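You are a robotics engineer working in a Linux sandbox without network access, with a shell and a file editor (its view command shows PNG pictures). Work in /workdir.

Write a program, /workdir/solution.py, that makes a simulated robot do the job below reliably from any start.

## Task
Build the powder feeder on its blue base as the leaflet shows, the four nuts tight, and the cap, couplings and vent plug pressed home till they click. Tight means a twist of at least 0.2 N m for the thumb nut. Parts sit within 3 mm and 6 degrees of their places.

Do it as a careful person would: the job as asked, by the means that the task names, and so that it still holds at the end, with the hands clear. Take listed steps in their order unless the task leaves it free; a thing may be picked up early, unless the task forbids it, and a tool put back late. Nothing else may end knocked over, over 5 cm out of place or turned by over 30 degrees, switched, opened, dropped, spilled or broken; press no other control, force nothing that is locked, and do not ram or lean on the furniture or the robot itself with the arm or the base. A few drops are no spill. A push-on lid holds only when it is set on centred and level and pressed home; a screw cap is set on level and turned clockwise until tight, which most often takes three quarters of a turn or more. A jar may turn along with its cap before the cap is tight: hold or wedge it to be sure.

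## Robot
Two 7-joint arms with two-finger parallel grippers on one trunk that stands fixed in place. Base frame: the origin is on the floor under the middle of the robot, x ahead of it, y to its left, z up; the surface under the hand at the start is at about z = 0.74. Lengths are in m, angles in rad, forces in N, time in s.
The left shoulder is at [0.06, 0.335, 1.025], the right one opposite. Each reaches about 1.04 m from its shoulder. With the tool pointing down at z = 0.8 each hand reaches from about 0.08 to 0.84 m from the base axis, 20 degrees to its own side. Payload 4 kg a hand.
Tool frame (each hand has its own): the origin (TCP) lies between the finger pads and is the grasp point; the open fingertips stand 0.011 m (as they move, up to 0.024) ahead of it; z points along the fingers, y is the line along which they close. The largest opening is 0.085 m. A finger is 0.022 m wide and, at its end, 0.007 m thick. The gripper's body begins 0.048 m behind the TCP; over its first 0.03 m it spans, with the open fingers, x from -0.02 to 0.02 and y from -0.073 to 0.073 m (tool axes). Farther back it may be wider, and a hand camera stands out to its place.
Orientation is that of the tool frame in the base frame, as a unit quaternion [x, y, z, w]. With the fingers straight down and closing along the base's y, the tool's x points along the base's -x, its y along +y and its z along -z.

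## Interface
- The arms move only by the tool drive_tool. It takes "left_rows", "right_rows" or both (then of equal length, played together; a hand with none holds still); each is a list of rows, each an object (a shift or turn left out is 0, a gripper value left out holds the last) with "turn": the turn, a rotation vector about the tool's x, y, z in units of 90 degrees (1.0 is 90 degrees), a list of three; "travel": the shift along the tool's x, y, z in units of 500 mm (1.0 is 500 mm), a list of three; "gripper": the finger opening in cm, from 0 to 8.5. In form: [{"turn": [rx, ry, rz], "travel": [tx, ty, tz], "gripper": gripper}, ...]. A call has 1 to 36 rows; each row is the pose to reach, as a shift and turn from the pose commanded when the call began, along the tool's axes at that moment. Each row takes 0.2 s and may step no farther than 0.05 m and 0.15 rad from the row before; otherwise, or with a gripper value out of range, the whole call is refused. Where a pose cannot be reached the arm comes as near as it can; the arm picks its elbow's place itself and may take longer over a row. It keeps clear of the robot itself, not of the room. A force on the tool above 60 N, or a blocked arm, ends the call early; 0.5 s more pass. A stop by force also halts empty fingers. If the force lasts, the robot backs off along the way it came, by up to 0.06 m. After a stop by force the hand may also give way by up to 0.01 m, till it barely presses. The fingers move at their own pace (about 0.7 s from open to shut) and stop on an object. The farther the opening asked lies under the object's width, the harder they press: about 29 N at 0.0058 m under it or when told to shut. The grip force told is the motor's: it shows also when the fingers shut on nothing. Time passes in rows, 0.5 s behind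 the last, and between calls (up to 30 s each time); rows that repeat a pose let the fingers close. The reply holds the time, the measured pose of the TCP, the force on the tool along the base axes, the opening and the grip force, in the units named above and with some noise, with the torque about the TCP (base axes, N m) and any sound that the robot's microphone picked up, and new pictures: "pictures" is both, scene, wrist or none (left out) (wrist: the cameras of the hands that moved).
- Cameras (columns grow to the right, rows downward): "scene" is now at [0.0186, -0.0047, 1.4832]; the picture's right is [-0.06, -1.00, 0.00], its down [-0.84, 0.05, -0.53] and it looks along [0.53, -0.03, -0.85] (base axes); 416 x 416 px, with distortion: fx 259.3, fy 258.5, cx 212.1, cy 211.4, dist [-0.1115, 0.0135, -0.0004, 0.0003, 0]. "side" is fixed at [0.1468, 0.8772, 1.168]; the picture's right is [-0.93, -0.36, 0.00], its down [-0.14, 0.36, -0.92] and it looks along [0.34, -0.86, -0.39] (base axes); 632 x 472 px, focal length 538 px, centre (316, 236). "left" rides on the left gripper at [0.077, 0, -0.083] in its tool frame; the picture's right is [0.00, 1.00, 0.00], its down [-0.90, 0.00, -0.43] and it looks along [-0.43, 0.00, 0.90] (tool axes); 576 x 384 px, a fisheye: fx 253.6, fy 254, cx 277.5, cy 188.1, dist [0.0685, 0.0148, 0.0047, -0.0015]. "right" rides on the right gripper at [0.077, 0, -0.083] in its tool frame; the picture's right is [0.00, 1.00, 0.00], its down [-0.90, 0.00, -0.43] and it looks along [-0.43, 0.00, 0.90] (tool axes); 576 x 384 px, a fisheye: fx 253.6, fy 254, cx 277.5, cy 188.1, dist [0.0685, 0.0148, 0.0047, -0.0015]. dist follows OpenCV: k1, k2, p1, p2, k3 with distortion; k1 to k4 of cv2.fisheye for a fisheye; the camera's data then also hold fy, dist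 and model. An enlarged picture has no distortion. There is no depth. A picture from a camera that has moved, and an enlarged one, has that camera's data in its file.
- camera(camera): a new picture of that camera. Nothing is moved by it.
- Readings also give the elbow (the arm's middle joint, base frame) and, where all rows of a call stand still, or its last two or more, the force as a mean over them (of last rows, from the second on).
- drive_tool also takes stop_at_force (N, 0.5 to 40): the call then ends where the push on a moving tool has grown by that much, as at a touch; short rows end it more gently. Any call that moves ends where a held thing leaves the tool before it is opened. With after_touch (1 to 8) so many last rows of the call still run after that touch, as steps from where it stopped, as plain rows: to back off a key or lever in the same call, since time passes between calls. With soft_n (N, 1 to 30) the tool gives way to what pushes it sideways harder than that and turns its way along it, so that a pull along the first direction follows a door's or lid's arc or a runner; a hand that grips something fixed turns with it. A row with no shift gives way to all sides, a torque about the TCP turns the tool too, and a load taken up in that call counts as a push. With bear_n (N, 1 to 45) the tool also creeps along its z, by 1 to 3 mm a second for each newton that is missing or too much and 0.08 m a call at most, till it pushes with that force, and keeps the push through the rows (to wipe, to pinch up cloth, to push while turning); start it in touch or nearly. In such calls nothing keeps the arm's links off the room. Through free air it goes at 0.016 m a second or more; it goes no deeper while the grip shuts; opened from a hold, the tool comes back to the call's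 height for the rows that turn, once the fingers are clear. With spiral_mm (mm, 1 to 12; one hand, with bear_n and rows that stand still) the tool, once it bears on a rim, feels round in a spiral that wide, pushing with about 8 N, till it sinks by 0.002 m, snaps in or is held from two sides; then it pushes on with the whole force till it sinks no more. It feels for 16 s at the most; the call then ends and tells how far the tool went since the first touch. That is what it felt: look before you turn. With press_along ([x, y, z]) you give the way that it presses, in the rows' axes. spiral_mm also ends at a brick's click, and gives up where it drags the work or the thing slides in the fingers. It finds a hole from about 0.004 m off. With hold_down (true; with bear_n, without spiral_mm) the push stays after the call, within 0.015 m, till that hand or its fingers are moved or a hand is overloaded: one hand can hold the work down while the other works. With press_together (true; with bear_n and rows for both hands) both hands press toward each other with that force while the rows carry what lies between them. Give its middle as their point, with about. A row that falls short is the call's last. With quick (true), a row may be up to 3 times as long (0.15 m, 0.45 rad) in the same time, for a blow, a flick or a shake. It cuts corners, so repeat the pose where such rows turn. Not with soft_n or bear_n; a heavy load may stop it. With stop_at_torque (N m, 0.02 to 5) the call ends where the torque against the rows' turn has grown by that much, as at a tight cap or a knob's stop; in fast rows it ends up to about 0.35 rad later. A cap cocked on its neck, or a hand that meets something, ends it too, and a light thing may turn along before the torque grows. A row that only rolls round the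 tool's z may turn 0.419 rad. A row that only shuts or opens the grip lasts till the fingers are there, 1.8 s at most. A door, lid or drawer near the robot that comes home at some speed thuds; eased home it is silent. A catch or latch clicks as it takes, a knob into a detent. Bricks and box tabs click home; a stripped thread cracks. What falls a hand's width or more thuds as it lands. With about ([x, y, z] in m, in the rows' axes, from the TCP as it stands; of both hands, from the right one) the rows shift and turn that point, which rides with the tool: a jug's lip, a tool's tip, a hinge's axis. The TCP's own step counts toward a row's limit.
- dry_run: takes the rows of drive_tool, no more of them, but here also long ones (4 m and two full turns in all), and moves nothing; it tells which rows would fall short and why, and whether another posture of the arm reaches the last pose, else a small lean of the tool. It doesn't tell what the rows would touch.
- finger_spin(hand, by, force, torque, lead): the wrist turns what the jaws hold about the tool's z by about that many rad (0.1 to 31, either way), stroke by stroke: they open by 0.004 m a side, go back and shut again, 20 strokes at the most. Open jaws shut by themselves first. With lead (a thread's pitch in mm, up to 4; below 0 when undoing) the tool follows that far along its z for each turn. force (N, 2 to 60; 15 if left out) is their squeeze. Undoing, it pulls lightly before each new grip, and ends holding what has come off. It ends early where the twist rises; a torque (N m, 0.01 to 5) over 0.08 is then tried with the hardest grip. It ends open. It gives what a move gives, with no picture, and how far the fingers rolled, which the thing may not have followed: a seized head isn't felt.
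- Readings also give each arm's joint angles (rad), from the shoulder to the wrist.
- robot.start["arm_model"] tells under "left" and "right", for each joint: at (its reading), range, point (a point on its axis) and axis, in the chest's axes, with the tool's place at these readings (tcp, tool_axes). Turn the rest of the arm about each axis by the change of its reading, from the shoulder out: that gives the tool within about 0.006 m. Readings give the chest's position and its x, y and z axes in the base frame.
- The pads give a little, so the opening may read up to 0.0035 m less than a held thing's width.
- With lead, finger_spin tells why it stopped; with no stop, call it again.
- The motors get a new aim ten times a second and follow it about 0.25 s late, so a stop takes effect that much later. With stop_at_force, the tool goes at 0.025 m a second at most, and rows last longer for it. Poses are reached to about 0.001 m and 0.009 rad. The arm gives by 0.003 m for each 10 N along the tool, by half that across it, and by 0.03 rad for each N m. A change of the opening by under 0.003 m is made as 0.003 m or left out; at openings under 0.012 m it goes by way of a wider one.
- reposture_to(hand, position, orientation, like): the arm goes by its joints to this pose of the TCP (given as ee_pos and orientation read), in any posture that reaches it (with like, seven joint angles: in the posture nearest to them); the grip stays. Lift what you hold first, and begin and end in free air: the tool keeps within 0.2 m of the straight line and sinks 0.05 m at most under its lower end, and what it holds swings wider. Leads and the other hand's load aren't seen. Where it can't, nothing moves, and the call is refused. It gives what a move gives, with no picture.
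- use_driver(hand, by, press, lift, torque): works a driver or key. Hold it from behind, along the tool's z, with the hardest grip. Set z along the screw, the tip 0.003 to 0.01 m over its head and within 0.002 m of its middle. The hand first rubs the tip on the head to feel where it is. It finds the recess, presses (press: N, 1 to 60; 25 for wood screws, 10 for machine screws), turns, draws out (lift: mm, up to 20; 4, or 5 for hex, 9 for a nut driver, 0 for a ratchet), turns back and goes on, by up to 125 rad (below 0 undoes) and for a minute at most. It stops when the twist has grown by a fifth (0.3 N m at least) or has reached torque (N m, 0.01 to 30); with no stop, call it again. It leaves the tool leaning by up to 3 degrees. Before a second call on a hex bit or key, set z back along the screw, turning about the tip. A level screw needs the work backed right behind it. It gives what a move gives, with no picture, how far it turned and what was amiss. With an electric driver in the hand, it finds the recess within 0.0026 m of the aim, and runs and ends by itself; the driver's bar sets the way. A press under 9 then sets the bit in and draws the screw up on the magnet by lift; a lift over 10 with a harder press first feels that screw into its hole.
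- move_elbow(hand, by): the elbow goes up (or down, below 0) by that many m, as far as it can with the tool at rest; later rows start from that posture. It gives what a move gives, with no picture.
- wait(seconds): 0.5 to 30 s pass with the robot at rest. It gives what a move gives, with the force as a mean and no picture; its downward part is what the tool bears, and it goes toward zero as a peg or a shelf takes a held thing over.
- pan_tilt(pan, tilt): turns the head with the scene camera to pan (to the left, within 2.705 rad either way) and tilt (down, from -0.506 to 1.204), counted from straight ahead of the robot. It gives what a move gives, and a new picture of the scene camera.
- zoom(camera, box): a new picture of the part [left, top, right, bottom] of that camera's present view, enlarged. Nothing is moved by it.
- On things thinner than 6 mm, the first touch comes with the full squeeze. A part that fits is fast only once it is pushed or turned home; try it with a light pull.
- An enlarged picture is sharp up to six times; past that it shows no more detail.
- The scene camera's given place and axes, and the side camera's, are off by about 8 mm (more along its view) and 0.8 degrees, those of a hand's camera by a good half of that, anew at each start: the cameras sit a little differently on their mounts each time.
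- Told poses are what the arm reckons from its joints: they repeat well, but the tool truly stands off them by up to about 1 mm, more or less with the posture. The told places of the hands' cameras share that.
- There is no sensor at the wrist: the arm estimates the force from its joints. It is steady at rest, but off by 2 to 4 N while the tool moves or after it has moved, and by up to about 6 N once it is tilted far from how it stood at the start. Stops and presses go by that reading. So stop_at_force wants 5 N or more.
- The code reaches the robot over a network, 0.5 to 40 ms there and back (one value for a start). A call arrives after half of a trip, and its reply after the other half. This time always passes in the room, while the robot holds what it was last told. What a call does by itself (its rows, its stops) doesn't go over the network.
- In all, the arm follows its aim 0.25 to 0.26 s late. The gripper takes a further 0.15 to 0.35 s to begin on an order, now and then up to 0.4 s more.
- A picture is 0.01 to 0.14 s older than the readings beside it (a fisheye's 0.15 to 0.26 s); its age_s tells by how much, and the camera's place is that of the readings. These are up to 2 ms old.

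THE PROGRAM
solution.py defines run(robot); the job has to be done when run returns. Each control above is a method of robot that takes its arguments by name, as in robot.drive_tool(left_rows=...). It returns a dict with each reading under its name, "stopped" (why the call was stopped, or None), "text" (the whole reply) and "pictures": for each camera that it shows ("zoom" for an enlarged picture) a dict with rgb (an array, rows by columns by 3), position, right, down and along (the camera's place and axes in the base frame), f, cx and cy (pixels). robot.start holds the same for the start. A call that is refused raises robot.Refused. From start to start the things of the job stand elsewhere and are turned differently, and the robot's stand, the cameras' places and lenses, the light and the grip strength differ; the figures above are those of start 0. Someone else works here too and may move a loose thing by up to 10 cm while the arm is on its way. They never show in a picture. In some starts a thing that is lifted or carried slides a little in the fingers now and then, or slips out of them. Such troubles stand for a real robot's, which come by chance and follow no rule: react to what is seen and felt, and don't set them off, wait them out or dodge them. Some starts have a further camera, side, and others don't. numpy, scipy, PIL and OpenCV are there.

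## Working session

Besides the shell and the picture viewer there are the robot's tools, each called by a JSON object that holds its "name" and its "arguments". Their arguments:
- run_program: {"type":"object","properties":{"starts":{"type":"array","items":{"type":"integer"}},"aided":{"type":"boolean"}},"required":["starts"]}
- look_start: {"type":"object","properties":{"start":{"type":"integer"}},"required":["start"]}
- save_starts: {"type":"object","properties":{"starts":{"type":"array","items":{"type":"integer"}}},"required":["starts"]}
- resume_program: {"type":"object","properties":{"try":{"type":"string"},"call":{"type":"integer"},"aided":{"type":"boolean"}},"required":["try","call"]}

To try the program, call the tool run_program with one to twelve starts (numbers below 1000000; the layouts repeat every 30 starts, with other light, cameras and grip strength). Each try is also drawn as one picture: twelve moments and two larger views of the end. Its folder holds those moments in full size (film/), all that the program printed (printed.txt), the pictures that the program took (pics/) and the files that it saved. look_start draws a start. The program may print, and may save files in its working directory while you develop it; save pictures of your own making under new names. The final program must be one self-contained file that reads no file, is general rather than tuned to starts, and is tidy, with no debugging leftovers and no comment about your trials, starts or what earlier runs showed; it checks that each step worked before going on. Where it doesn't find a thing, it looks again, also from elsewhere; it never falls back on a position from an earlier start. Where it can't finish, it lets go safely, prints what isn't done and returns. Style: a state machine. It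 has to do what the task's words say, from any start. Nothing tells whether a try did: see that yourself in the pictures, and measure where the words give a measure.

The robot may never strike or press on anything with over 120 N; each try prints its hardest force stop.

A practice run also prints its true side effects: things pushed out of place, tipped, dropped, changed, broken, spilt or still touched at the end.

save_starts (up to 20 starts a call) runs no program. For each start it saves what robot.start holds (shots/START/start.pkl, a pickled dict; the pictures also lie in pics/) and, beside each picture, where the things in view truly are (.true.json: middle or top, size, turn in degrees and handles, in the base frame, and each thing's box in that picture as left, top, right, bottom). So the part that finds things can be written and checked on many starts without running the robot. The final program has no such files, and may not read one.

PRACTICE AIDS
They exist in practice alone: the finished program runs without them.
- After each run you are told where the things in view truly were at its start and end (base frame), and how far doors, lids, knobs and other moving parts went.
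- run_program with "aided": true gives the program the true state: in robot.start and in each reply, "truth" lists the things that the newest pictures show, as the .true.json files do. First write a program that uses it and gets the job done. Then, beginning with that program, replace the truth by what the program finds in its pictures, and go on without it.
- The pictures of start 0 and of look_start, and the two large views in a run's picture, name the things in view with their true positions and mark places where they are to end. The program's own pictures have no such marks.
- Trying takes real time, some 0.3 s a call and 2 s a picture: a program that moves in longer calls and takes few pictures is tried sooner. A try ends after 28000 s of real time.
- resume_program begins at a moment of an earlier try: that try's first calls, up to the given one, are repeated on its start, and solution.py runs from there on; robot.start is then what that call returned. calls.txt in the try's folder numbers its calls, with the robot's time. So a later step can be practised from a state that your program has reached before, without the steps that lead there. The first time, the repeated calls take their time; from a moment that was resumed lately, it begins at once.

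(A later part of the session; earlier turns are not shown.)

```bash
cd /workdir && cat src/50_planner.py
```

```text
# ---------------------------------------------------------------------------
# Planning
# ---------------------------------------------------------------------------


class Setback(Exception):
    """A step did not go as it should."""


class Finish(enum.Enum):
    """What is done with a part once it is on its seat."""

    PARK = enum.auto()
    SET = enum.auto()
    CLICK = enum.auto()
    RUN_DOWN = enum.auto()
    SCREW = enum.auto()


STEEPEST = {Finish.PARK: 71 * DEG, Finish.SET: 56 * DEG, Finish.CLICK: 36 * DEG}
TILTS = np.array([0, 10, -10, 18, -18, 25, -25, 30, -30, 37, -37, 45, -45, 55, 65]) * DEG
BITE, SKIM, SOCKET_DROP = 8.0, 1.5, 4.0
NARROW, BERTH, AMPLE = 5.0, 14.0, 25.0
HOVER, TALLEST_PART, FEEDER_YARD = 14.0, 73.0, 200.0
HOP_COST = 2.6


@dataclass(frozen=True, eq=False)
class Seat:
    """A place for a part, on a receiver or else on the table.

    The part sinks into it by entry, rests on the spot as rest tells, and is let go drop above it.
    """

    receiver: Thing
    spot: np.ndarray
    entry: float
    finish: Finish
    rest: np.ndarray = field(default_factory=frame)
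    drop: float = 0.0

    @property
    def pose(self):
        return (self.spot if self.receiver is None else self.receiver.pose @ self.spot) @ self.rest

    @property
    def goal(self):
        return raised(self.pose, self.drop)

    @property
    def mouth(self):
        return place(self.goal) + self.entry * Z

    def spun(self, angle):
        return replace(self, spot=self.spot @ turn_z(angle))


@dataclass(frozen=True, eq=False)
class Hold:
    """A part at the pose start between the fingers; held is its pose in the tool's frame."""

    width: float
    start: np.ndarray
    held: np.ndarray
    cost: float = 0.0
    rough: bool = False


@dataclass(frozen=True, eq=False)
class Hop:
    """One arm's taking of a thing and putting it on a seat."""

    cost: float
    arm: Arm = None
    thing: Thing = None
    hold: Hold = None
    seat: Seat = None

    @property
    def take(self):
        return self.thing.pose @ inverse(self.hold.held)

    @property
    def put(self):
        return self.seat.goal @ inverse(self.hold.held)


def cheapest(hops):
    return min(hops, key=lambda hop: hop.cost, default=Hop(math.inf))


def grip_lines(kind, pose):
    """Each grip, the part's pose to go with it, its line's pose, and how far its two touches lie aside."""
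    for grip in kind.grips:
        spin, point = turn_z(grip.spin), shift(0, grip.offset, grip.height)
        yield (grip, pose, pose @ point @ spin, 0.0) if kind.turns else (grip, pose @ spin, pose @ spin @ point, 0.0)
    if abs(pose[2, 2]) > 0.7:
        return
    points = apply(pose, kind.model.corners)
    for yaw in np.arange(0, 180, 15) * DEG:
        local = apply(turn_z(-yaw), points)
        near, far = (local[side * local[:, 1] > (side * local[:, 1]).max() - 0.5].mean(0) for side in (-1, 1))
        width, aside = local[:, 1].max() - local[:, 1].min(), np.linalg.norm((far - near)[::2])
        for offset in (0, -4, 4, -8, 8) if width < WIDEST - 10 and aside < 0.4 * width else ():
            line = turn_z(yaw) @ frame((near + far) / 2 + offset * X)
            yield Grip(width, 0, 0, rough=True), pose, line, aside / 2 + abs(offset)


def holds(kind, pose, seat):
    """The ways to hold a part that keep the fingertips clear where it is and on the seat."""
    steepest = 0.15 if len(kind.grips) > 2 else 0.4
    twins = [pose @ turn_z(angle) for angle in np.linspace(0, 2 * math.pi, kind.turns or 24, endpoint=False)]
    pose = max(twins, key=lambda twin: round(twin[2, :3] @ seat.rest[2, :3], 2))
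    for grip, start, line, aside in grip_lines(kind, pose):
        closing, up_there = line[:3, 1], start[:3, :3] @ seat.rest[2, :3]
        if abs(closing[2]) > steepest or abs(closing @ up_there) > 0.15:
            continue
        if grip.rough and (seat.receiver or max(up_there[2], seat.rest[2, 2]) < 0.95):
            continue
        points, tip = apply(start, kind.model.corners), fingertip(grip.width)
        tips = list(itertools.product((-PAD_WIDTH / 2, PAD_WIDTH / 2), (-grip.width / 2, grip.width / 2), [tip]))
        floors = [(up, place(start) @ up + grip.floor - drop if start[:3, 2] @ up > 0.9 and grip.floor
                   else (points @ up).min() + SKIM) for up, drop in ((up_there, seat.drop), (Z, 0.0))]
        slanted = frame(place(line)) @ swing(closing * [1, 1, 0], closing)
        for side, tilt in itertools.product((-90 * DEG, 90 * DEG), TILTS):
            tool = slanted @ pointing_down(0, math.atan2(closing[1], closing[0]) + side, tilt) @ shift(z=BITE - tip)
            for up, floor in floors:
                tool = frame(up * max(floor - (apply(tool, tips) @ up).min(), 0)) @ tool
            x, _, z = apply(inverse(tool), place(line))
            bite = min(tip - z, PAD_WIDTH / 2 - abs(x) - aside)
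            if bite > -1 and tool[:3, 2] @ up_there < 0:
                weak = (max(3 - bite, 0) / 2.5) ** 2 * (3 if seat.finish is Finish.CLICK else 1)
                cost = weak + 0.5 * tilt ** 2 + 0.5 * tilt ** 4 + 20 * closing[2] ** 2 + 2 * grip.rough
                yield Hold(grip.width, start, inverse(tool) @ start, cost, grip.rough)


def gap_to(model, pose, points):
    """How near a shape comes to points, as far as it matters."""
    local = apply(inverse(pose), points)
    near = np.all((local > model.low - AMPLE) & (local < model.high + AMPLE), axis=1)
    return model.distance(local[near]).min(initial=AMPLE)


class Planner:
    """Plans grips and ways among the things on the table, but for the one at hand, and any foreseen shapes."""

    def __init__(self, world, arms, shunned, thing=None, foreseen=()):
        self.world, self.arms, self.shunned, self.thing = world, arms, shunned, thing
        self.shapes, self.costs = [*world.shapes(thing), *foreseen], {}
        self.cloud = np.vstack([np.zeros((0, 3)), *(apply(pose, points) for model, pose in self.shapes
                                                    for points in (model.skin[0], model.corners))])

    # Room

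    def room_at_work(self, tool, opening):
        """The room around a hand whose fingertips skim what they work on."""
        hand = hand_model(round(opening))
        corners = apply(tool, hand.corners)
        beside = self.cloud[self.cloud[:, 2] > corners[:, 2].min() - 0.5]
        return min(gap_to(hand, tool, beside), corners[hand.corners[:, 2] < -40, 2].min() - TABLE_Z - 2,
                   self.world.extent[1][0] - corners[:, 0].max())

    def tall_points(self):
        return KDTree(self.cloud[self.cloud[:, 2] > TABLE_Z + TALLEST_PART])

    def room_for_arm(self, arm, tool):
        distances, _ = self.tall_points.query(arm.sweep(tool), distance_upper_bound=ARM_RADIUS + AMPLE)
        return min(distances.min() - ARM_RADIUS, AMPLE)

    def room_on_way(self, arm, tool, opening, floor=TABLE_Z):
        """The room around an arm, its hand and its load."""
        room = self.room_for_arm(arm, tool)
        hand = swept_hand(*sorted((round(opening), round(arm.opening))))
        for model, pose in [(hand, np.eye(4)), *([arm.load] if arm.load else [])]:
            corners = apply(tool @ pose, model.corners)
            near = self.cloud[self.cloud[:, 2] > corners[:, 2].min() - AMPLE]
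            room = min(room, gap_to(model, tool @ pose, near), corners[:, 2].min() - floor,
                       self.world.extent[1][0] - corners[:, 0].max() + AMPLE)
        return room

    def opening_for(self, tool, width):
        """The opening that shares the room between the part and its neighbours."""
        return width + 2 * max((2, 3.5, 5, 7), key=lambda gap: min(gap, self.room_at_work(tool, width + 2 * gap)))

    def share_hidden(self, arm, tool, point, but=None):
        """How much of a point's surroundings is hidden from the camera by things that are not part of them."""
        shapes = [(model, pose) for model, pose in self.shapes
                  if (but is None or pose is not but.pose) and gap_to(model, pose, point[None]) > 6]
        return hidden(place(tool @ arm.mount), circle(point + 2 * Z, 12, 10, fewest=8)[0], shapes).mean()

    def dislike(self, arm, tool):
        """The cost of a pose at which the arm has failed before."""
        return sum(1.5 for other, pose in self.shunned if other is arm and apart(pose, tool) < 50)

    def hindrance(self, arm, tool, width, point, but=None):
        """The cost of working at a pose: for lack of room or sight, and for earlier failures."""
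        key = (arm.side, round(width), *np.round(tool[:3, 3]), *np.round(20 * tool[:3, :3]).ravel())
        if key not in self.costs:
            room = min(self.room_at_work(tool, width + 4), 2 * (self.room_for_arm(arm, tool) - BERTH))
            self.costs[key] = math.inf
            if room > 0.8:
                blind = self.share_hidden(arm, raised(tool, 25), point, but)
                self.costs[key] = (max(12 - room, 0) / 6) ** 2 + 2 * blind + 5 * blind ** 4 + self.dislike(arm, tool)
        return self.costs[key]

    def fouls(self, hold):
        """Whether the hand would touch the thing with more than its fingers' ends."""
        points = apply(hold.held, self.thing.kind.model.skin[0])
        points = points[points[:, 2] < fingertip(hold.width) - PAD_LENGTH]
        return hand_model(round(hold.width + 4)).distance(points).min(initial=0) < 0

    # Hops

    def hop(self, pose, seat, bound=math.inf, in_hand=None):
        """The cheapest hop of the thing from a pose, or from the hand, to a seat."""
        kind, best = self.thing.kind, Hop(bound)
        arms, options = ([in_hand.arm], [in_hand.hold]) if in_hand else (self.arms, list(holds(kind, pose, seat)))
        if not options:
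            return Hop(math.inf)
        turns = kind.turns if seat.receiver and kind.turns else 24
        seats = [seat.spun(2 * math.pi * k / turns) for k in range(turns)]
        grasps = np.array([inverse(hold.held) for hold in options])
        takes = np.array([hold.start for hold in options]) @ grasps
        puts = np.array([seat.goal for seat in seats]) @ grasps[:, None]
        tilt = np.arccos(np.clip(-puts[..., 2, 2], -1, 1))
        tilt_cost = np.where(tilt < STEEPEST.get(seat.finish, 6 * DEG) + 5 * DEG * bool(in_hand),
                             (0.8 if seat.finish is Finish.PARK else 2.5) * tilt ** 2, np.inf)
        costs = np.array([tilt_cost + arm.effort(puts) + 0.1 * (arm.miss(arm.parked) < 20) for arm in arms])
        if not in_hand:
            costs += np.array([arm.effort(takes) + [hold.cost for hold in options] for arm in arms])[..., None]
        middle = apply(pose, kind.model.middle)
        for a, h, s in zip(*np.unravel_index(np.argsort(costs, axis=None), costs.shape)):
            cost, width = costs[a, h, s], options[h].width
            if cost >= best.cost:
                break
            cost += 0 if in_hand else self.hindrance(arms[a], takes[h], width, middle)
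            if cost < best.cost:
                cost += self.hindrance(arms[a], puts[h, s], width, seats[s].mouth, seat.receiver)
            if cost < best.cost and (in_hand or not self.fouls(options[h])):
                best = Hop(cost, arms[a], self.thing, options[h], seats[s])
        return best if best.arm else Hop(math.inf)

    def free_spots(self):
        """Places on the table with room for the thing, where both arms reach well."""
        from_edge = inland(GROUND, self.world.extent)
        free = from_edge > 0
        cells = np.round((self.cloud[:, :2] - GROUND[0, 0, :2]) / CELL).astype(int)
        free[tuple(np.clip(cells, 0, np.array(free.shape) - 1).T)] = False
        spare = CELL * ndimage.distance_transform_edt(free) - self.thing.kind.model.radius
        from_feeder = np.linalg.norm((GROUND - place(self.world.base.pose))[..., :2], axis=2)
        worth = (2 * np.minimum(spare, 55) + np.minimum(from_edge, 130) + np.minimum(from_feeder, FEEDER_YARD)
                 - np.linalg.norm((GROUND[..., :2] - (440, 0)) * (0.7, 0.5), axis=2))
        worth[spare < 12] = -np.inf
        spots = []
        while len(spots) < 7 and worth.max() > -np.inf:
            spots.append(GROUND[np.unravel_index(worth.argmax(), worth.shape)].astype(float))
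            worth[np.linalg.norm(GROUND - spots[-1], axis=2) < 90] = -np.inf
        return spots

    def stopovers(self, pose):
        """Seats on which the thing can wait for a new grip; none on which it rests less well."""
        kind, rack = self.thing.kind, self.world.rack
        taken = [thing.middle for thing in self.world.things if thing.loose and thing is not self.thing]
        seats = [Seat(rack, socket, RACK_TOP - socket[2, 3] - SOCKET_DROP, Finish.PARK, drop=SOCKET_DROP)
                 for socket, spot in zip(kind.sockets, self.world.sockets(kind))
                 if all(np.linalg.norm((middle - place(spot))[:2]) > 25 for middle in taken)]
        rests = [rest for rest in kind.rests[kind.tippy:] if rest[2, 2] > max(pose[2, 2], -0.5) - 0.4]
        return seats + [Seat(None, level(spot), 3.0, Finish.PARK, rest) for rest in rests for spot in self.free_spots]

    def way(self, pose, seat, hops, bound=math.inf, in_hand=None):
        """The first hop of the cheapest way to a seat, with the cost of the whole way."""
        best = self.hop(pose, seat, bound, in_hand)
        for stopover in self.stopovers(pose) if hops > 1 else ():
            left = min(best.cost, bound) - HOP_COST
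            first = self.hop(pose, stopover, left, in_hand) if left > 0 else Hop(math.inf)
            if first.arm:
                rest = self.way(first.seat.pose, seat, hops - 1, left - first.cost)
                best = cheapest([best, replace(first, cost=first.cost + HOP_COST + rest.cost)])
        return best

    def aside(self, in_hand=None):
        """The cheapest hop that takes the thing to any stopover."""
        best = Hop(math.inf)
        for stopover in self.stopovers(self.thing.pose):
            best = cheapest([best, self.hop(self.thing.pose, stopover, best.cost, in_hand)])
        return best

    # Ways through the air

    def lookout(self, spot):
        """The arm and pose for a wide look at a spot of the table; None if there is none."""
        options, stances = [], ((10 * DEG, -22, 0), (28 * DEG, 150, 0.3), (0, -130, 3))
        for arm, (tilt, ahead, extra), height in itertools.product(self.arms, stances, (405, 470)):
            axes = pointing_down((0, 0, 0), 0, tilt)
            pose = frame((spot[0] - ahead, spot[1], TABLE_Z + height) - apply(axes, place(TOLD_MOUNT))) @ axes
            cost = arm.effort(pose) + extra + height / 100 + bool(arm.load) + 0.3 * (arm.outward * spot[1] < 0)
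            if cost < math.inf and not self.dislike(arm, pose) and self.room_on_way(arm, pose, WIDEST) > BERTH:
                options.append((cost, arm, pose))
        return min(options, key=lambda option: option[0])[1:] if options else None

    def viewpoint(self, arm, tool, point, opening, but=None):
        """A pose from which the camera sees a point from another side than from the tool's pose.

        A load is kept well over the table.
        """
        sight, options = point - place(tool @ arm.mount), []
        for share, spin, distance in itertools.product((0, 0.5, 1), np.arange(-150, 181, 30) * DEG,
                                                       (165, 195, 230, 280, 340)):
            axes = frame(axes=(turn_z(spin) @ straightened(tool, share))[:3, :3])
            pose = frame(point - apply(axes, place(arm.mount) + distance * Z)) @ axes
            parallax = angle_between(axes[:3, 2], sight)
            options.append((0.4 * share + 0.6 * abs(spin) + distance / 120 + max(0.5 - parallax, 0) * 10, pose))
        poses = np.array([pose for _, pose in options])
        costs = np.array([cost for cost, _ in options]) + 0.5 * arm.effort(poses)
        costs += bool(arm.load) * np.maximum(1 - inland(poses[:, :3, 3], self.world.extent) / 180, 0)
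        best, least = None, math.inf
        for cost, pose in sorted(zip(costs, poses), key=lambda option: option[0]):
            if cost < least and self.room_on_way(arm, pose, opening) > BERTH + 2:
                cost += 3 * self.share_hidden(arm, pose, point, but) + self.dislike(arm, pose)
                if cost < least:
                    best, least = pose, cost
        if best is None:
            raise Setback("there is no place to look from")
        return best

    def route(self, arm, goal, opening):
        """The lowest free way to a pose, if there is one: up, across and down. It keeps ample room where it can."""
        start, goal = arm.pose, arm.within_reach(goal)
        rooms = [self.room_on_way(arm, end, opening) - 2.5 for end in (start, goal)]
        strain = max(1.0, arm.strain(np.array([start, goal])).max())
        roll = max(LAST_ROLL, arm.farthest_roll([start]) + 0.05)
        far = np.linalg.norm((place(goal) - place(start))[:2]) > 200
        ample, modest = (AMPLE, TABLE_Z + far * (TALLEST_PART - BERTH)), (BERTH - 3, TABLE_Z)
        margins = [(excess, *margin, BERTH) for excess in (0.12, 0.7) for margin in (ample, modest)]
        margins.append((0.7, *modest, NARROW))

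        def free(first, poses, need, floor=TABLE_Z):
            return all(self.room_on_way(arm, pose, opening, floor) >= need for pose in stepped(first, poses, 14))

        for (excess, berth, floor, shaft), height, share in itertools.product(
                margins, (0, 25, 55, 90, 130, 180, 240, 310), (0, 1)):
            z = height + min(start[2, 3], goal[2, 3])
            ends = [arm.within_reach(raised(end, max(z - end[2, 3], 0))) for end in (start, goal)]
            up, down = (self.leg(arm, a, b) for a, b in ((start, ends[0]), (ends[1], goal)))
            across = self.crossing(arm, ends[0], ends[1], share)
            path = up + up[-1:] + across + across[-1:] * bool(down) + down
            if (arm.strain(np.array(path)).max() < strain + excess and arm.farthest_roll(path) < roll
                    and free(ends[0], across, berth, floor) and free(start, up, min(shaft, rooms[0]))
                    and free(ends[1], down, min(shaft, rooms[1]))):
                return stepped(start, path, ROW_SHIFT + 8)
        return []

    def aloft(self, arm, ends):
        """Poses over two ends, high enough for a swing by the joints, and within the arm's range."""
        line = np.linspace(place(ends[0]), place(ends[1]), 5)
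        near = (np.linalg.norm((self.cloud[:, None] - line)[..., :2], axis=2) < 280).any(1)
        z = self.cloud[near, 2].max(initial=TABLE_Z + 110) + 85 + (arm.load[0].high[2] if arm.load else 0)
        found = []
        for end in ends:
            over, home = (raised(pose, max(z, end[2, 3]) - pose[2, 3]) for pose in (end, arm.parked))
            found.append(next((pose for pose in [over, *between(over, home)] if arm.strain(pose) < 0.97), home))
        return found

    @staticmethod
    def leg(arm, start, end):
        return [arm.within_reach(pose) for pose in between(start, end)] if apart(start, end) > 1 else []

    @staticmethod
    def crossing(arm, start, end, share):
        """A way that keeps the hand's roll within its range, with that share of the lean taken out."""
        a, b = straightened(start, share), straightened(end, share)
        paths = [between(start, a)[:-1] + between(a, b, extra_roll=extra)[:-1] + between(b, end)
                 for extra in (0, -2 * math.pi, 2 * math.pi)]
        return [arm.within_reach(pose) for pose in min(paths, key=arm.farthest_roll)]
```

```bash
cd /workdir && cat src/20_models.py src/25_parts.py; cat dev/devlib.py | tail -60; cat /tmp/t1.py; cat dev/t_case.py
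```

```text
# ---------------------------------------------------------------------------
# The feeder, its parts and the hand
# ---------------------------------------------------------------------------

TABLE_Z = 740.0
CORNERS = [(-54, -54), (54, 54), (54, -54), (-54, 54)]
STUD_TOP = 107.0


def lathe(paint, *profile, **options):
    return Model([Lathe(profile, paint, **options)])


CONNECTOR = lathe("black", (0, 70), (12.8, 70), (12.8, 106.3), (0, 106.3),
                  at=(0, 0, 15.7), axes=turn_y(90 * DEG)[:3, :3])
BASE = Model([
    Block((-72, 72), (-72, 72), (0, 30), "blue", rounding=3.0),
    Lathe([(0, 30), (52, 30), (52, 33), (50, 35), (0, 35)], "metal"),
    Lathe([(0, 35), (7, 35), (7, 43), (0, 43)], "metal"),
    Block((-4.8, 4.8), (-4.8, 4.8), (43, 61.6), "metal"),
    Lathe([(0, 63), (3, 63), (3, 71.5), (2, 73), (0, 73)], "metal"),
    *CONNECTOR.solids,
    *[Lathe([(0, 30), (3.95, 30), (3.95, 106), (3, STUD_TOP), (0, STUD_TOP)], "metal", at=(x, y, 0))
      for x, y in CORNERS]])

RACK_TOP = 23.5
RACK = Model([Block((-55, 55), (-115, 115), (0, RACK_TOP), "slate")],
             circles=[(-32, -68, RACK_TOP, 4.3), (-32, -14, RACK_TOP, 4.3), (-32, 40, RACK_TOP, 4.3),
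                      (22, 78, RACK_TOP, 12.4), (22, 14, RACK_TOP, 5.6)],
             slots=[(22, -38, RACK_TOP, 22, 16), (22, -92, RACK_TOP, 22, 16)])

LEAFLET_WIDTH, LEAFLET_LEAN = 415.0, 35 * DEG
LEAFLET = Model([Block((-3, 120), (-LEAFLET_WIDTH / 2 - 10, LEAFLET_WIDTH / 2 + 10), (-3, 307), "white")])

GLIDE_RING = lathe("white", (7.5, 0), (22, 0), (22, 9.3), (21.3, 10), (8.2, 10), (7.5, 9.3))
DISC = Model([Lathe([(0, 0), (46, 0), (46, 6), (13.5, 6), (13.5, 18.3), (12.8, 19), (0, 19)], "metal")],
             circles=[(0, 0, 6, 33), (0, 0, 6, 39)], slots=[(0, 0, 19, 10.5, 10.5)])
CAP = lathe("red", (3, 0), (9, 0), (9, 12.9), (7.5, 14.4), (0, 14.4), (0, 10), (3, 10))
CHAMBER_RING = lathe("clear", (52.6, 0), (57.5, 0), (57.5, 52), (52.6, 52), clear=True)
COVER = Model([Block((-68, 68), (-68, 68), (0, 10), "metal"),
               Lathe([(12.4, 9.9), (20, 9.9), (20, 31.5), (19.5, 32), (13.9, 32), (12.4, 30.5)], "metal",
                     at=(0, 30, 0))],
              circles=[(x, y, 10, 4.6) for x, y in CORNERS]
              + [(x, -44, 10, r) for x in (-17, 17) for r in (4.3, 5.45, 10.8)],
              slots=[(x, -4, 10, 15.9, 21.9) for x in (-36, 36)])
NUT = lathe("brass", (4.3, 1), (5.2, 0), (10, 0), (10, 4), (13.8, 4), (13.8, 15), (4.3, 15))
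FUNNEL = lathe("metal", (5.6, 0), (11, 0), (12, 1), (12, 19), (19, 19), (19, 23), (29, 42), (29, 56),
               (26.4, 56), (25.4, 55), (25.4, 46), (20.9, 46), (5.6, 17.5))
STIRRER = lathe("brass", (0, 0), (4.2, 0), (5.2, 1), (5.2, 16), (13, 28), (6, 36), (6, 72), (5, 73), (0, 73))
SIGHT_TUBE = lathe("clear", (21, 0), (25, 0), (25, 56), (21, 56), clear=True)
SIEVE = lathe("orange", (0, 0), (19.5, 0), (20.5, 1), (20.5, 10), (26, 10), (26, 19.5), (25.5, 20),
              (18, 20), (17, 19), (17, 2), (0, 2))
LID = lathe("blue", (4.3, 0), (15.5, 0), (16.5, 1), (16.5, 8), (27.8, 8), (27.8, 19.2), (27, 20),
            (5.3, 20), (4.3, 19))
VENT_PLUG = lathe("black", (0, 0), (2.7, 0), (3.9, 1.8), (3.9, 9), (9, 9), (9, 20), (6, 23), (0, 23))


def shoe(paint):
    return Model([Block((-7.5, 7.5), (-10.5, 10.5), (0, 43), paint, rounding=0.8),
                  Block((-11, 11), (-14, 14), (41, 55), paint, rounding=1.2)])


def coupling(paint):
    return Model([Lathe([(0, 0), (2.8, 0), (3.9, 1.5), (3.9, 9), (0, 9)], "brass"),
                  Lathe([(0, 9), (8, 9), (8, 23.1), (7, 24.1), (6, 24.1), (6, 27.1), (7.45, 27.1),
                         (7.45, 30.1), (0, 30.1)], paint)])


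PAD_LENGTH, PAD_WIDTH, PAD_THICKNESS, PAD_CORNER = 37.0, 22.0, 6.65, 4.5
WIDEST = 85.0
WRIST_BEHIND = 309.5


def fingertip(opening):
    """How far the fingertips stand ahead of the tool's origin."""
    return math.sqrt(57.15 ** 2 - (opening / 2 - 5.8) ** 2) - 32.8


@functools.lru_cache(maxsize=64)
def hand_model(opening):
    """The hand and wrist in the tool's frame; the first seven solids are the gripper."""
    tip, half = fingertip(opening), opening / 2

    def pair(width, inner, outer, back, front):
        return [Block((-width / 2, width / 2), sorted((side * (half + inner), side * (half + outer))),
                      (tip - back, tip - front), "black") for side in (-1, 1)]

    return Model([*pair(PAD_WIDTH, 0, PAD_THICKNESS, PAD_LENGTH, 0),
                  *pair(16, PAD_THICKNESS, 13.5, 40, 6),
                  *pair(36, 0.5, 31, 60, 38),
                  Block((-20, 20), (-73, 73), (-95, min(tip - 54, -44)), "black"),
                  Block((63, 99), (-16, 16), (-114, -79), "black"),
                  Block((36, 70), (-8, 8), (-124, -100), "black"),
                  Block((-56, -30), (-20, 20), (-118, -78), "black"),
                  Block((30, 76), (-48, 48), (-162, -136), "white"),
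                  Lathe([(0, -WRIST_BEHIND - 45), (50, -WRIST_BEHIND - 45), (50, -230), (39, -190),
                         (39, -92), (0, -92)], "white")])


@functools.lru_cache(maxsize=64)
def swept_hand(narrow, wide):
    """The room that the hand takes while its fingers move between two openings."""
    between_fingers = Block((-PAD_WIDTH / 2, PAD_WIDTH / 2), (-wide / 2, wide / 2), (-44, fingertip(narrow)), "black")
    return Model([*hand_model(wide).solids, between_fingers])


def gripper(opening):
    return Model(hand_model(round(opening, 1)).solids[:7])


class PadEdges:
    """The edges of the two pads that the hand's camera sees best."""

    clear = True

    def __init__(self, opening):
        tip, x = fingertip(opening), PAD_WIDTH / 2
        back, front = tip - PAD_LENGTH, tip - PAD_CORNER - 0.5
        self.lines = []
        for side in (-1, 1):
            inner, outer = side * opening / 2, side * (opening / 2 + PAD_THICKNESS)
            self.lines += [((x, inner, back), (x, inner, front)), ((x, outer, back), (x, outer, front)),
                           ((x, inner, back), (x, outer, back)),
                           ((x - 1.1, inner, tip - 1.4), (x - 1.1, outer, tip - 1.4)),
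                           ((-x, inner, back + 12), (-x, inner, front)),
                           ((5 - x, inner, tip), (x - 5, inner, tip))]

    def edges(self, eye, step):
        return [segment(np.array(a), np.array(b), step) for a, b in self.lines]


# ---------------------------------------------------------------------------
# How the parts rest and how they are held
# ---------------------------------------------------------------------------


@dataclass(frozen=True)
class Grip:
    """A line along which the fingers may close on a part.

    It runs through the point (0, offset, height) along the part's y axis, turned by spin; a round part turns with it.
    The fingertips stay above floor. A rough grip is only good for shifting the part on the table.
    """

    width: float
    height: float
    floor: float
    offset: float = 0.0
    spin: float = 0.0
    rough: bool = False


def all_round(width, height, floor, offset=0.0):
    return tuple(Grip(width, height, floor, offset, spin * DEG) for spin in range(0, 360, 15))


@dataclass(frozen=True, eq=False)
class Kind:
    """A kind of thing. It fits its place in so many turns about its axis; 0 stands for any.

    leans are the angles from upright at which it can also rest; sockets are its places in the rack.
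    """

    name: str
    model: Model
    paint: str
    turns: int = 0
    grips: tuple = ()
    leans: tuple = ()
    sockets: tuple = ()

    @property
    def tippy(self):
        """Whether it needs a socket to stand safely."""
        return bool(self.sockets)

    @property
    def flat(self):
        """Whether it is low and small enough to hide under another part."""
        return self.model.high[2] < 21 and self.model.radius < 35

    def rests(self):
        """Its poses on a level surface through the origin, the upright one first."""
        found = []
        for lean in (0, *self.leans):
            for spin in [grip.spin for grip in self.grips] if lean % 180 and self.turns else (0,):
                pose = turn_y(lean * DEG) @ turn_z(-spin)
                found.append(frame(-apply(pose, self.model.middle) * [1, 1, 0]
                                   - Z * apply(pose, self.model.corners)[:, 2].min()) @ pose)
        return found


def rack_socket(x, y, depth):
    return shift(x, y, RACK_TOP - depth)


STEM_SOCKETS = tuple(rack_socket(-32, y, 9) for y in (-68, -14, 40))
COVER_GRIPS = tuple(Grip(40, 22, 12, 30, spin * DEG, rough=spin != 0) for spin in range(0, 180, 15))
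SHOE_GRIPS = (Grip(28, 48.5, 43), Grip(22, 48.5, 43, spin=90 * DEG))

KINDS = {kind.name: kind for kind in [
    Kind("rack", RACK, "slate", 1),
    Kind("base", BASE, "blue", 1),
    Kind("cover", COVER, "metal", 1, COVER_GRIPS),
    Kind("disc", DISC, "metal", 4, all_round(27, 13, 7.5)),
    Kind("chamber ring", CHAMBER_RING, "clear", 0, all_round(5.4, 40, 28, offset=55.1), (90,)),
    Kind("lid", LID, "blue", 0, all_round(56, 14.5, 9.5), (90, 180)),
    Kind("sieve", SIEVE, "orange", 0, all_round(52, 15.5, 11.5), (90, 180)),
    Kind("funnel", FUNNEL, "metal", 0, all_round(58, 49, 40), (67, 180), (rack_socket(22, 78, 19),)),
    Kind("glide ring", GLIDE_RING, "white", 0, all_round(44, 5.5, 1.5), (90,)),
    Kind("sight tube", SIGHT_TUBE, "clear", 0, all_round(50, 43, 30), (90,)),
    Kind("white shoe", shoe("white"), "white", 2, SHOE_GRIPS, (85, 180)),
    Kind("black shoe", shoe("black"), "black", 2, SHOE_GRIPS, (85, 180)),
    Kind("stirrer", STIRRER, "brass", 0, all_round(12, 66, 58), (99,), (rack_socket(22, 14, 10),)),
    Kind("green coupling", coupling("green"), "green", 0, all_round(16, 19, 11.5), (90, 180), STEM_SOCKETS),
    Kind("yellow coupling", coupling("yellow"), "yellow", 0, all_round(16, 19, 11.5), (90, 180), STEM_SOCKETS),
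    Kind("nut", NUT, "brass", 0, all_round(27.6, 8.5, 3), (90, 180)),
    Kind("cap", CAP, "red", 0, all_round(18, 7.5, 2), (90, 180)),
    Kind("vent plug", VENT_PLUG, "black", 0, all_round(18, 15.5, 11), (90, 180), STEM_SOCKETS)]}
def stations_of(V):
    S=[]
    for v in V:
        if S and np.linalg.norm(S[-1][0].eye-v.eye)<5: S[-1].append(v)
        else: S.append([v])
    return [Station(x) for x in S]

def run_views(run,start,t0=0,t1=1e9):
    "list of (time, side, View) of a logged run"
    import re
    d0=f'/workdir/runs/{run:03d}_start{start}'
    times=[float(l.split()[1]) for l in open(d0+'/calls.txt') if l.split()[-1]=='zoom']
    files=sorted(glob.glob(d0+'/pics/*_zoom.png'),key=lambda f:int(os.path.basename(f).split('_')[0]))
    moves=[(float(m[1]),m[2],float(m[3])) for l in open(d0+'/log.txt') if (m:=re.match(r'\d+ (\d+)s   (?:drive|repos|finge) ([lr]) .* w([0-9.]+) g',l))]
    M=pickle.load(open(d0+'/mounts.pkl','rb')); out=[]
    for t,f in zip(times,files):
        if not t0<=t<=t1: continue
        _,h,w=[m for m in moves if m[0]<=t-0.2][-1]; side='left' if h=='l' else 'right'
        d=json.load(open(f[:-3]+'json')); d['rgb']=np.array(Image.open(f).convert('RGB'))
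        mount,wood,off=M[side]; d['position']=np.array(d['position'])-off/1000
        out.append((t,side,View(d,mount,[(gripper(w),np.eye(4))],wood)))
    return out
def log_time(run,start,call):
    return next(float(l.split()[1][:-1]) for l in open(f'/workdir/runs/{run:03d}_start{start}/log.txt') if l.split()[0].isdigit() and int(l.split()[0])>=call)

def views_at(run,s,call,dt=0.9):
    t=log_time(run,s,call); return [v for _,_,v in run_views(run,s,t-dt,t+dt)]

def plain_zooms(run,s):
    "call number -> picture dict, for runs of the final build"
    d0=f'/workdir/runs/{run:03d}_start{s}'
    C=[int(l.split()[0]) for l in open(d0+'/calls.txt') if l.split()[-1]=='zoom']
    F=sorted(glob.glob(d0+'/pics/*_zoom.png'),key=lambda f:int(os.path.basename(f).split('_')[0]))
    return dict(zip(C,F))
def plain_picture(f):
    d=json.load(open(f[:-3]+'json')); d['rgb']=np.array(Image.open(f).convert('RGB')); return d
def plain_mounts(run,s):
    "mount and wood tint of each hand, recomputed from the survey's pictures; and the survey stations"
    Zm=plain_zooms(run,s); calls=sorted(Zm); groups=[]
    for c in calls:
        if groups and c==groups[-1][-1]+1: groups[-1].append(c)
        else: groups.append([c])
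    M={}; stations=[]; k=0
    while len(stations)<8:
        g=groups[k]; k+=1; assert len(g)==4,g
        side='right' if len(stations)<4 else 'left'; stations.append((side,g))
        if len(groups[k])==1 and len(groups[k+1])==1 and len(groups[k+2])==1 and (len(stations)<8 or M.get(side,(0,0))[1]<.85):
            a=Arm.__new__(Arm); a.mount,a.mount_support=M.get(side,(TOLD_MOUNT,0.0)); a.pose=np.eye(4); it=iter(groups[k:k+3]); k+=3
            def so(o,a=a): a.opening=o+.2
            a.set_opening=so; a.look=lambda *x: [View(plain_picture(Zm[next(it)[0]]))]
            a.calibrate(); M[side]=(a.mount,a.mount_support)
    out={}
    for side in M:
        V=[View(plain_picture(Zm[c]),M[side][0]) for sd,g in stations if sd==side for c in g]; out[side]=(M[side][0],wood_tint(V))
    def station(side,cs,opening=85): return Station([View(plain_picture(Zm[c]),out[side][0],[(gripper(opening),np.eye(4))],out[side][1]) for c in cs])
    return station,[station(*x) for x in stations]
def plain_world(run,s):
    station,S=plain_mounts(run,s); W=World(); W.extent=table_extent(S); W.leaflet=find_leaflet(S); W.find_missing(S,PLAUSIBLE)
    return W,station,S
def tell(t): return f'{t.kind.name:15s} {t.middle} lean {angle_between(t.pose[:3,2],Z)/DEG:.0f} yaw {heading(t.pose)/DEG:.0f} z {np.array(t.heights)}'
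exec(open('/workdir/dev/devlib.py').read())
cv2.setNumThreads(1)
for s in (112,123):
    W,station,S=plain_world(27,s)
    os.makedirs('/tmp/w',exist_ok=True)
    pickle.dump(({i:t.pose for i,t in enumerate(W.things)},W.extent,W.leaflet),open(f'/workdir/runs/027_start{s}/world.pkl','wb'))
    for t in W.things:
        if s==123 and t.kind.name in('nut','vent plug') or t.kind.name=='rack': print(tell(t), t.eye)
    if s==112:
        g=W.named('green coupling')
        for n in ('glide ring','disc','cap','chamber ring','black shoe','white shoe','yellow coupling'): W.named(n).held=True
        for t in W.things:
            if t.kind.name=='nut': t.held=True
        W.cover.pose=W.base.pose@shift(z=82); W.cover.fitted=True
        for c in (865,872,879,886,893):
          for side in ('right','left'):
            g.lost=True; g.pose=None; W.find_missing([station(side,range(c,c+4))],LIKELY,True)
            print(c,side,None if g.lost else tell(g))
"""offline: t_case.py run:start:name:x:y:z:lean:yaw ... plans a part's way from a pose (its middle) with the ideal robot"""
exec(open('/workdir/dev/t_plan.py').read().split('VERB=sys.argv')[0])
VERB=True
def world_at(run,s,name):
    P,ext,leaf=pickle.load(open(f'/workdir/runs/{run:03d}_start{s}/world.pkl','rb')); w=World(); w.extent,w.leaflet=ext,leaf
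    for i,t in enumerate(w.things):
        if P[i] is not None: t.pose,t.lost,t.eye=P[i],False,place(P[i])+400*Z
    for st in itertools.takewhile(lambda st: st.part!=name or st.only_ready,STEPS):
        if st.only_ready: continue
        seat=w.named(st.receiver).pose@frame(st.spot)@shift(z=7*(st.part=='nut'))
        if not w.fitted_at(KINDS[st.part],seat):
            t=next(t for t in w.things if t.kind.name==st.part and not t.fitted); t.pose,t.fitted=seat,True
    return w
def case(a):
    global JOB
    run,s,name,*n=a.split(':'); x,y,z,lean,yaw=map(float,n); w=world_at(int(run),int(s),name); th=w.named(name)
    th.pose=frame((x,y,z))@turn_z((yaw+180*(lean>90))*DEG)@turn_y(lean*DEG)@frame(-th.kind.model.middle)
    if z==0: th.pose=raised(th.pose,TABLE_Z-th.heights[0])
    print('==',a,'heights',np.array(th.heights),'base',place(w.base.pose),flush=True)
    JOB=J(Fake()); JOB.world=w; JOB.unchecked=[]; JOB.steps=[next(x for x in STEPS if x.part==name and not x.only_ready)]; t0=time.time()
    def survey():
        for a in JOB.arms: a.reposture(a.parked)
        JOB.surveyed=True; return State.CHOOSE
    JOB.survey=survey; JOB.search=lambda: State.DONE
    return JOB
if __name__=='__main__':
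  for a in sys.argv[1:]:
    t0=time.time(); case(a).run(); print('   cpu %.0f'%(time.time()-t0),flush=True)
```

```bash
cd /workdir && cat dev/t_plan.py; cat runs/027_start123/printed.txt; cat runs/027_start112/printed.txt; sed -n 1,200p src/30_vision.py
```

```text
"""offline: ideal robot, no vision; checks that plans, viewpoints and routes exist"""
exec(open('/workdir/dev/devlib.py').read())
cv2.setNumThreads(1)
class Fake:
    class Refused(Exception): pass
    def __init__(s): s.start=pickle.load(open('/workdir/shots/0/start.pkl','rb'))
T=[0]
def drive(self,path,opening=None,**o):
    prev=self.pose
    for p in path:
        c=inverse(prev)@p
        assert np.linalg.norm(place(c))<47 and np.linalg.norm(rotvec(c))<.135,(place(c),rotvec(c))
        u=self.usual_joints(p); u[6]=self.joints[6]+wrap(u[6]-self.joints[6]); self.joints=u; prev=p
        if abs(u[6])>3.0: print('   ROLL',u[6])
    self.pose=path[-1]; T[0]+=.2*len(path)+.5
    if opening is not None: self.opening=opening
    return True
def repost(s,p): s.pose=p; s.joints=s.usual_joints(p); T[0]+=4; return True
Arm.reposture=repost; Arm.twisted=property(lambda s: RNG.random()<.3); RNG=np.random.default_rng(0)
Arm.drive=drive; Arm.swivel=lambda s:.2
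def set_opening(s,o): s.opening=o if o else JOB.hop.hold.width-1; T[0]+=1.5
Arm.set_opening=set_opening
def press(s,*a,**k): s.clicked=True
Arm.press=press
def desc(a,p):
    return 'd%.0f t%.0f s%.2f'%(np.linalg.norm(a.to_wrist(p)),np.sign(p[2,0])*angle_between(p[:3,2],-Z)/DEG,a.strain(p))
class J(Job):
    def survey(s):
        P,s.world.extent,s.world.leaflet=pickle.load(open(f'/workdir/dev/worlds/{S}.pkl','rb'))
        for i,t in enumerate(s.world.things):
            if P[i] is not None: t.pose,t.lost=P[i],False
        for a in s.arms: a.reposture(a.parked)
        for t in s.world.missing():
            t.pose=level(s.planner(t).free_spots[-1]); t.lost=False
        s.surveyed=True; return State.CHOOSE
    def adopt(s,hop,state):
        r=Job.adopt(s,hop,state); h=s.hop; pl=s.planner(h.thing); w=h.hold.width
        rooms=pl.room_at_work(h.take,w+4),pl.room_at_work(h.put,w+4)
        line=f'  {h.thing.kind.name:15s} {h.arm.side[0]} {h.seat.finish.name:8s}{"rack" if h.seat.receiver is s.world.rack else "":4s} c{h.cost:.1f} hc{h.hold.cost:.1f} w{w:.0f} | {desc(h.arm,h.take)} room {rooms[0]:.0f} | {desc(h.arm,h.put)} room {rooms[1]:.0f}'
        s.n+=1
        if VERB or h.cost>(6.5 if h.seat.finish is Finish.PARK else 4) : print(line)
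        return r
    n=0
    def inspect(s):
        h=s.hop; o=min(h.hold.width+14,WIDEST); s.go(s.arm,s.planner().viewpoint(s.arm,h.take,h.thing.middle,o,h.thing),o); return State.PICK
    def pick(s):
        h=s.hop; d=h.thing.heights[1]-apply(h.take,gripper(h.hold.width).corners)[:,2].min()
        s.go(s.arm,raised(h.take,d+HOVER),s.planner(h.thing).opening_for(h.take,h.hold.width)); s.sink(h.take,(0,)); s.arm.set_opening(0)
        h.thing.held=True; s.note_load(h.hold.held); s.arm.move(raised(s.arm.pose,35)); return State.ALIGN
    def align(s):
        a,seat=s.arm,s.hop.seat; o=None if a.load else s.hop.hold.width+10
        if seat.receiver: s.go(a,s.planner().viewpoint(a,s.hover(),seat.mouth,o or a.opening,seat.receiver),o)
        s.go(a,s.hover(),o); return State.INSERT if a.load else State.SCREW
    def screw(s): s.hop.thing.fitted=True; s.hop.thing.pose=s.hop.seat.pose; return State.RELEASE
    def verify(s):
        s.hop.thing.fitted=True; s.steps.pop(0); s.setbacks=0; s.shunned=[]; return State.CHOOSE
VERB=sys.argv[1]=='v'
for S in map(int,sys.argv[2:]):
    t0=time.time(); T[0]=0; print('==',S); JOB=J(Fake()); JOB.run(); print('   hops',JOB.n,'cpu %.0f'%(time.time()-t0),'sim %.0f'%T[0],flush=True)
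Setback in align: the nut slipped out of the fingers
Setback in choose: there is no grip for the part
Setback in choose: there is no grip for the part
Setback in choose: there is no grip for the part
Setback in choose: there is no grip for the part
Setback in choose: there is no grip for the part
Setback in choose: there is no grip for the part
Setback in choose: there is no grip for the part
Setback in choose: there is no grip for the part
Setback in choose: there is no grip for the part
Setback in choose: there is no grip for the part
Setback in choose: there is no grip for the part
Setback in choose: there is no grip for the part
Not done: nut, black shoe, white shoe, yellow coupling, green coupling, vent plug, funnel, stirrer, sight tube, sieve, lid
Setback in align: the cap slipped out of the fingers
Setback in pick: the cap is not seen where it was
Setback in inspect: the cap is not where it was
Setback in pick: the green coupling slipped out of the fingers
Setback in align: the green coupling slipped out of the fingers
Setback in choose: there is no grip for the part
Setback in choose: there is no grip for the part
Setback in choose: there is no grip for the part
Setback in choose: there is no grip for the part
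Setback in search: not found: green coupling
Setback in choose: there is no grip for the part
Setback in search: not found: green coupling
Setback in search: not found: green coupling
Setback in search: not found: green coupling
Not done: green coupling, vent plug, funnel, stirrer, sight tube, sieve, lid


# ---------------------------------------------------------------------------
# Pictures and model fitting
# ---------------------------------------------------------------------------

TOLD_MOUNT = frame((77.0, 0.0, -83.0), [[0, -1, 0], [1, 0, 0], [0, 0, 1]]) @ turn(-X * 25.5 * DEG)
EDGE_BINS = 8

# Each paint's tint against that of the table, and how far it may stray.
PAINTS = {
    "wood": ((0.0, 0.0, -0.1), (0.08, 0.11, 0.6)),
    "blue": ((-0.55, 0.8, -0.45), (0.35, 0.33, 1.0)),
    "green": ((-0.9, -0.15, -0.15), (0.45, 0.3, 1.0)),
    "red": ((0.7, 0.1, -0.7), (0.4, 0.3, 1.0)),
    "orange": ((0.35, -0.4, -0.3), (0.2, 0.35, 1.0)),
    "yellow": ((-0.02, -0.75, 0.0), (0.17, 0.45, 0.8)),
    "brass": ((0.04, -0.5, -0.2), (0.2, 0.36, 1.1)),
    "white": ((-0.17, 0.28, 0.25), (0.14, 0.19, 0.6)),
    "metal": ((-0.19, 0.32, 0.0), (0.14, 0.18, 1.0)),
    "slate": ((-0.22, 0.38, -0.7), (0.15, 0.2, 0.6)),
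    "black": ((-0.12, 0.24, -1.2), (0.2, 0.28, 0.7)),
    "clear": ((-0.11, 0.17, 0.0), (0.11, 0.15, 0.5)),
}
SHINY = ("brass", "metal", "white", "clear")


def sample(image, uv):
    """Bilinear values of an image at pixel positions of any shape."""
    flat = uv.reshape(-1, 2).astype(np.float32) - 0.5
    padded = np.zeros((-(-len(flat) // 512) * 512, 2), np.float32)
    padded[:len(flat)] = flat
    values = cv2.remap(image, padded.reshape(-1, 512, 2), None, cv2.INTER_LINEAR,
                       borderMode=cv2.BORDER_CONSTANT)
    return values.reshape(len(padded), -1)[:len(flat)].reshape(uv.shape[:-1] + image.shape[2:])


def likeness(tints, paint, lying=False):
    """How much tints look like a paint, from 0 to 1. A lying clear tube shows both its walls, and so looks grey."""
    if lying and paint == "clear":
        return np.maximum(likeness(tints, "clear"), likeness(tints, "metal"))
    middle, spread = np.array(PAINTS[paint], np.float32)
    alike = 1 / (1 + (((tints[..., :3] - middle) / spread) ** 2).sum(-1) ** 3)
    return np.maximum(alike, tints[..., 3]) if paint in SHINY else alike


class View:
    """A picture, its camera's pose, and the things that rode with the camera."""

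    def __init__(self, picture, mount=TOLD_MOUNT, riders=(), wood=None):
        self.rgb = np.ascontiguousarray(picture["rgb"])
        self.focal = np.array([picture["f"], picture.get("fy", picture["f"])])
        self.centre = np.array([picture["cx"], picture["cy"]])
        self.size = np.array(self.rgb.shape[1::-1])
        self.lens = picture["dist"] if picture.get("model") == "fisheye" else None
        axes = np.array([picture["right"], picture["down"], picture["along"]]).T
        told = frame(1000 * np.array(picture["position"]), Rotation.from_matrix(axes).as_matrix())
        self.tool = told @ inverse(TOLD_MOUNT)
        self.riders = [(model, self.tool @ pose) for model, pose in riders]
        self.wood = wood
        self.set_mount(mount)

    def set_mount(self, mount):
        self.pose = self.tool @ mount
        self.back, self.eye = inverse(self.pose), place(self.pose)

    def image_of(self, local):
        """Pixels of points given in the camera's frame."""
        if self.lens is None:
            return self.centre + self.focal * local[..., :2] / np.maximum(local[..., 2:], 1e-3)
        radius = np.linalg.norm(local[..., :2], axis=-1, keepdims=True) + 1e-9
        angle = np.arctan2(radius, local[..., 2:])
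        bent = angle * (1 + sum(k * angle ** (2 * i + 2) for i, k in enumerate(self.lens)))
        return self.centre + self.focal * local[..., :2] / radius * bent

    def project(self, points):
        return self.image_of(apply(self.back, points))

    def rays(self, uv):
        local = (np.asarray(uv, float) - self.centre) / self.focal
        return np.concatenate([local, np.ones_like(local[..., :1])], -1) @ self.pose[:3, :3].T

    def on_level(self, uv, z):
        rays = self.rays(uv)
        return self.eye + rays * (z - self.eye[2]) / rays[..., 2:]

    def contains(self, uv, margin=3):
        return np.all((uv > margin) & (uv < self.size - margin), axis=-1)

    def scale(self, point):
        """Pixels per mm at a point."""
        return self.focal[0] / max(apply(self.back, point)[2], 1.0)

    def shows(self, points, others=()):
        """Which points lie in the picture with nothing known before them."""
        seen = self.contains(self.project(points))
        seen[seen] = ~hidden(self.eye, points[seen], [*others, *self.riders])
        return seen

    def tints(self):
        """At a third of the size: logs of red over green, blue over green and green; and glare."""
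        small = cv2.resize(self.rgb, tuple(self.size // 3), interpolation=cv2.INTER_AREA)
        red, green, blue = np.moveaxis(np.log(small + np.float32(8)), 2, 0)
        return np.dstack([red - green, blue - green, green, small[..., :2].min(2) > 238])

    def tint_at(self, points):
        """The tints that the picture has at these points, against that of the table."""
        return sample(self.tints, np.clip(self.project(points), 2, self.size - 2) / 3) - self.wood

    @functools.lru_cache(maxsize=6)
    def gradients(self):
        """Gradients along u and v of brightness and colour, in 1/32 of the picture's grain."""
        log = np.log(self.rgb.astype(np.float32) + 30)
        red, green, blue = np.moveaxis(log, 2, 0)
        along_u, along_v = [], []
        for plane, blur in (((red + green + blue) / 3, 0.9), ((red - blue) / 2, 1.2),
                            (green - (red + blue) / 2, 1.2)):
            plane = cv2.GaussianBlur(plane, (0, 0), blur)
            du, dv = cv2.Scharr(plane, -1, 1, 0), cv2.Scharr(plane, -1, 0, 1)
            grain = max(0.75 * (np.median(np.abs(du[::5, ::5])) + np.median(np.abs(dv[::5, ::5]))), 0.038)
            along_u.append((32 / grain * du).astype(np.int16))
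            along_v.append((32 / grain * dv).astype(np.int16))
        return cv2.merge(along_u), cv2.merge(along_v)

    def ridges(self):
        """The weight of the sharp edge at each pixel and the direction across it, both in bytes."""
        gu, gv = (g.astype(np.float32) / 32 for g in self.gradients())
        uu, vv, uv = (np.einsum("ijk,ijk->ij", a, b) for a, b in ((gu, gu), (gv, gv), (gu, gv)))
        angle = 0.5 * np.arctan2(2 * uv, uu - vv)
        strength = np.sqrt((uu + vv + np.hypot(uu - vv, 2 * uv)) / 2)
        v, u = np.nonzero(strength > 1.5)
        at, across = np.stack([u, v], 1) + 0.5, np.stack([np.cos(angle[v, u]), np.sin(angle[v, u])], 1)
        weight = np.zeros(strength.shape, np.uint8)
        if len(at):
            near, far = ([sample(strength, at + side * gap * across) for side in (-1, 1)] for gap in (1, 3))
            here = strength[v, u]
            weight[v, u] = 255 * (here >= np.maximum(*near)) * edge_weight(here - np.minimum(*far))
        return weight, (angle % math.pi * 255.9 / math.pi).astype(np.uint8)

    @functools.lru_cache(maxsize=6)
    def edge_maps(self, blur):
        return edge_maps(*self.ridges, blur)


def edge_maps(weight, angle, blur):
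    """For each edge direction, how close each pixel is to a sharp edge of that direction."""
    disc = cv2.getStructuringElement(cv2.MORPH_ELLIPSE, (2 * blur + 1,) * 2)
    width = 256 // EDGE_BINS
    along = [np.abs((angle - np.uint8(k * width)).view(np.int8).astype(np.int16)) < 0.85 * width
             for k in range(EDGE_BINS)]
    return np.array([cv2.GaussianBlur(cv2.dilate(weight * mask, disc), (0, 0), 0.6 * blur) for mask in along])


def edge_bins(along):
    """Which edge map serves for edges that run in these directions."""
    return np.round(np.arctan2(-along[..., 0], along[..., 1]) * EDGE_BINS / math.pi).astype(int) % EDGE_BINS


def edge_weight(strength):
    """0 for grain, near 1 for a plain edge."""
    excess = np.maximum(strength - 1.5, 0)
    return excess / (excess + 2.5)


class Outline:
    """The points on a model's edges that a view shows, with the edges' normals in the picture."""

    def __init__(self, view, model, pose, others=(), spacing=5.0):
        self.view = view
        self.scale = view.scale(apply(pose, model.middle))
        local, tangents, numbers = model.edges(apply(inverse(pose), view.eye), spacing / self.scale)
        points = apply(pose, local)
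        uv = view.project(points)
        keep = np.flatnonzero(view.shows(points, [(model, pose), *others]))
        along = view.project(points[keep] + 0.1 * tangents[keep] @ pose[:3, :3].T) - uv[keep]
        clear = np.linalg.norm(along, axis=1) > 0.012 * self.scale
        keep, along = keep[clear], unit(along[clear])
        self.local, self.points, self.uv, self.numbers = local[keep], points[keep], uv[keep], numbers[keep]
        self.along, self.normals = along, along[:, ::-1] * [1, -1]

    def __len__(self):
        return len(self.uv)

    def offsets(self, reach):
        """Offset in pixels from each point to the likeliest edge within reach, and its weight."""
        steps = np.arange(-math.ceil(reach) - 3, math.ceil(reach) + 3.1, 0.5)
        uv = (self.uv[:, None, None] + steps[None, :, None, None] * self.normals[:, None, None]
              + np.array([-2.0, 0, 2.0])[None, None, :, None] * self.along[:, None, None])
        gu, gv = (sample(g, uv).mean(2) / 32 for g in self.view.gradients())
        profile = np.linalg.norm(gu * self.normals[:, None, :1] + gv * self.normals[:, None, 1:], axis=2)
        mid, before, after = profile[:, 6:-6], profile[:, 5:-7], profile[:, 7:-5]
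        sharp = edge_weight(mid - np.minimum(profile[:, :-12], profile[:, 12:]))
        sharp *= (mid >= before) & (mid > after)
        where = steps[6:-6] + 0.25 * (after - before) / np.maximum(2 * mid - before - after, 1e-6)
        best = np.argmax(sharp * np.exp(-2 * (steps[6:-6] / reach) ** 2), axis=1)
        rows = np.arange(len(best))
        weight = sharp[rows, best]
        return np.where(weight > 0, where[rows, best], 0), weight
```

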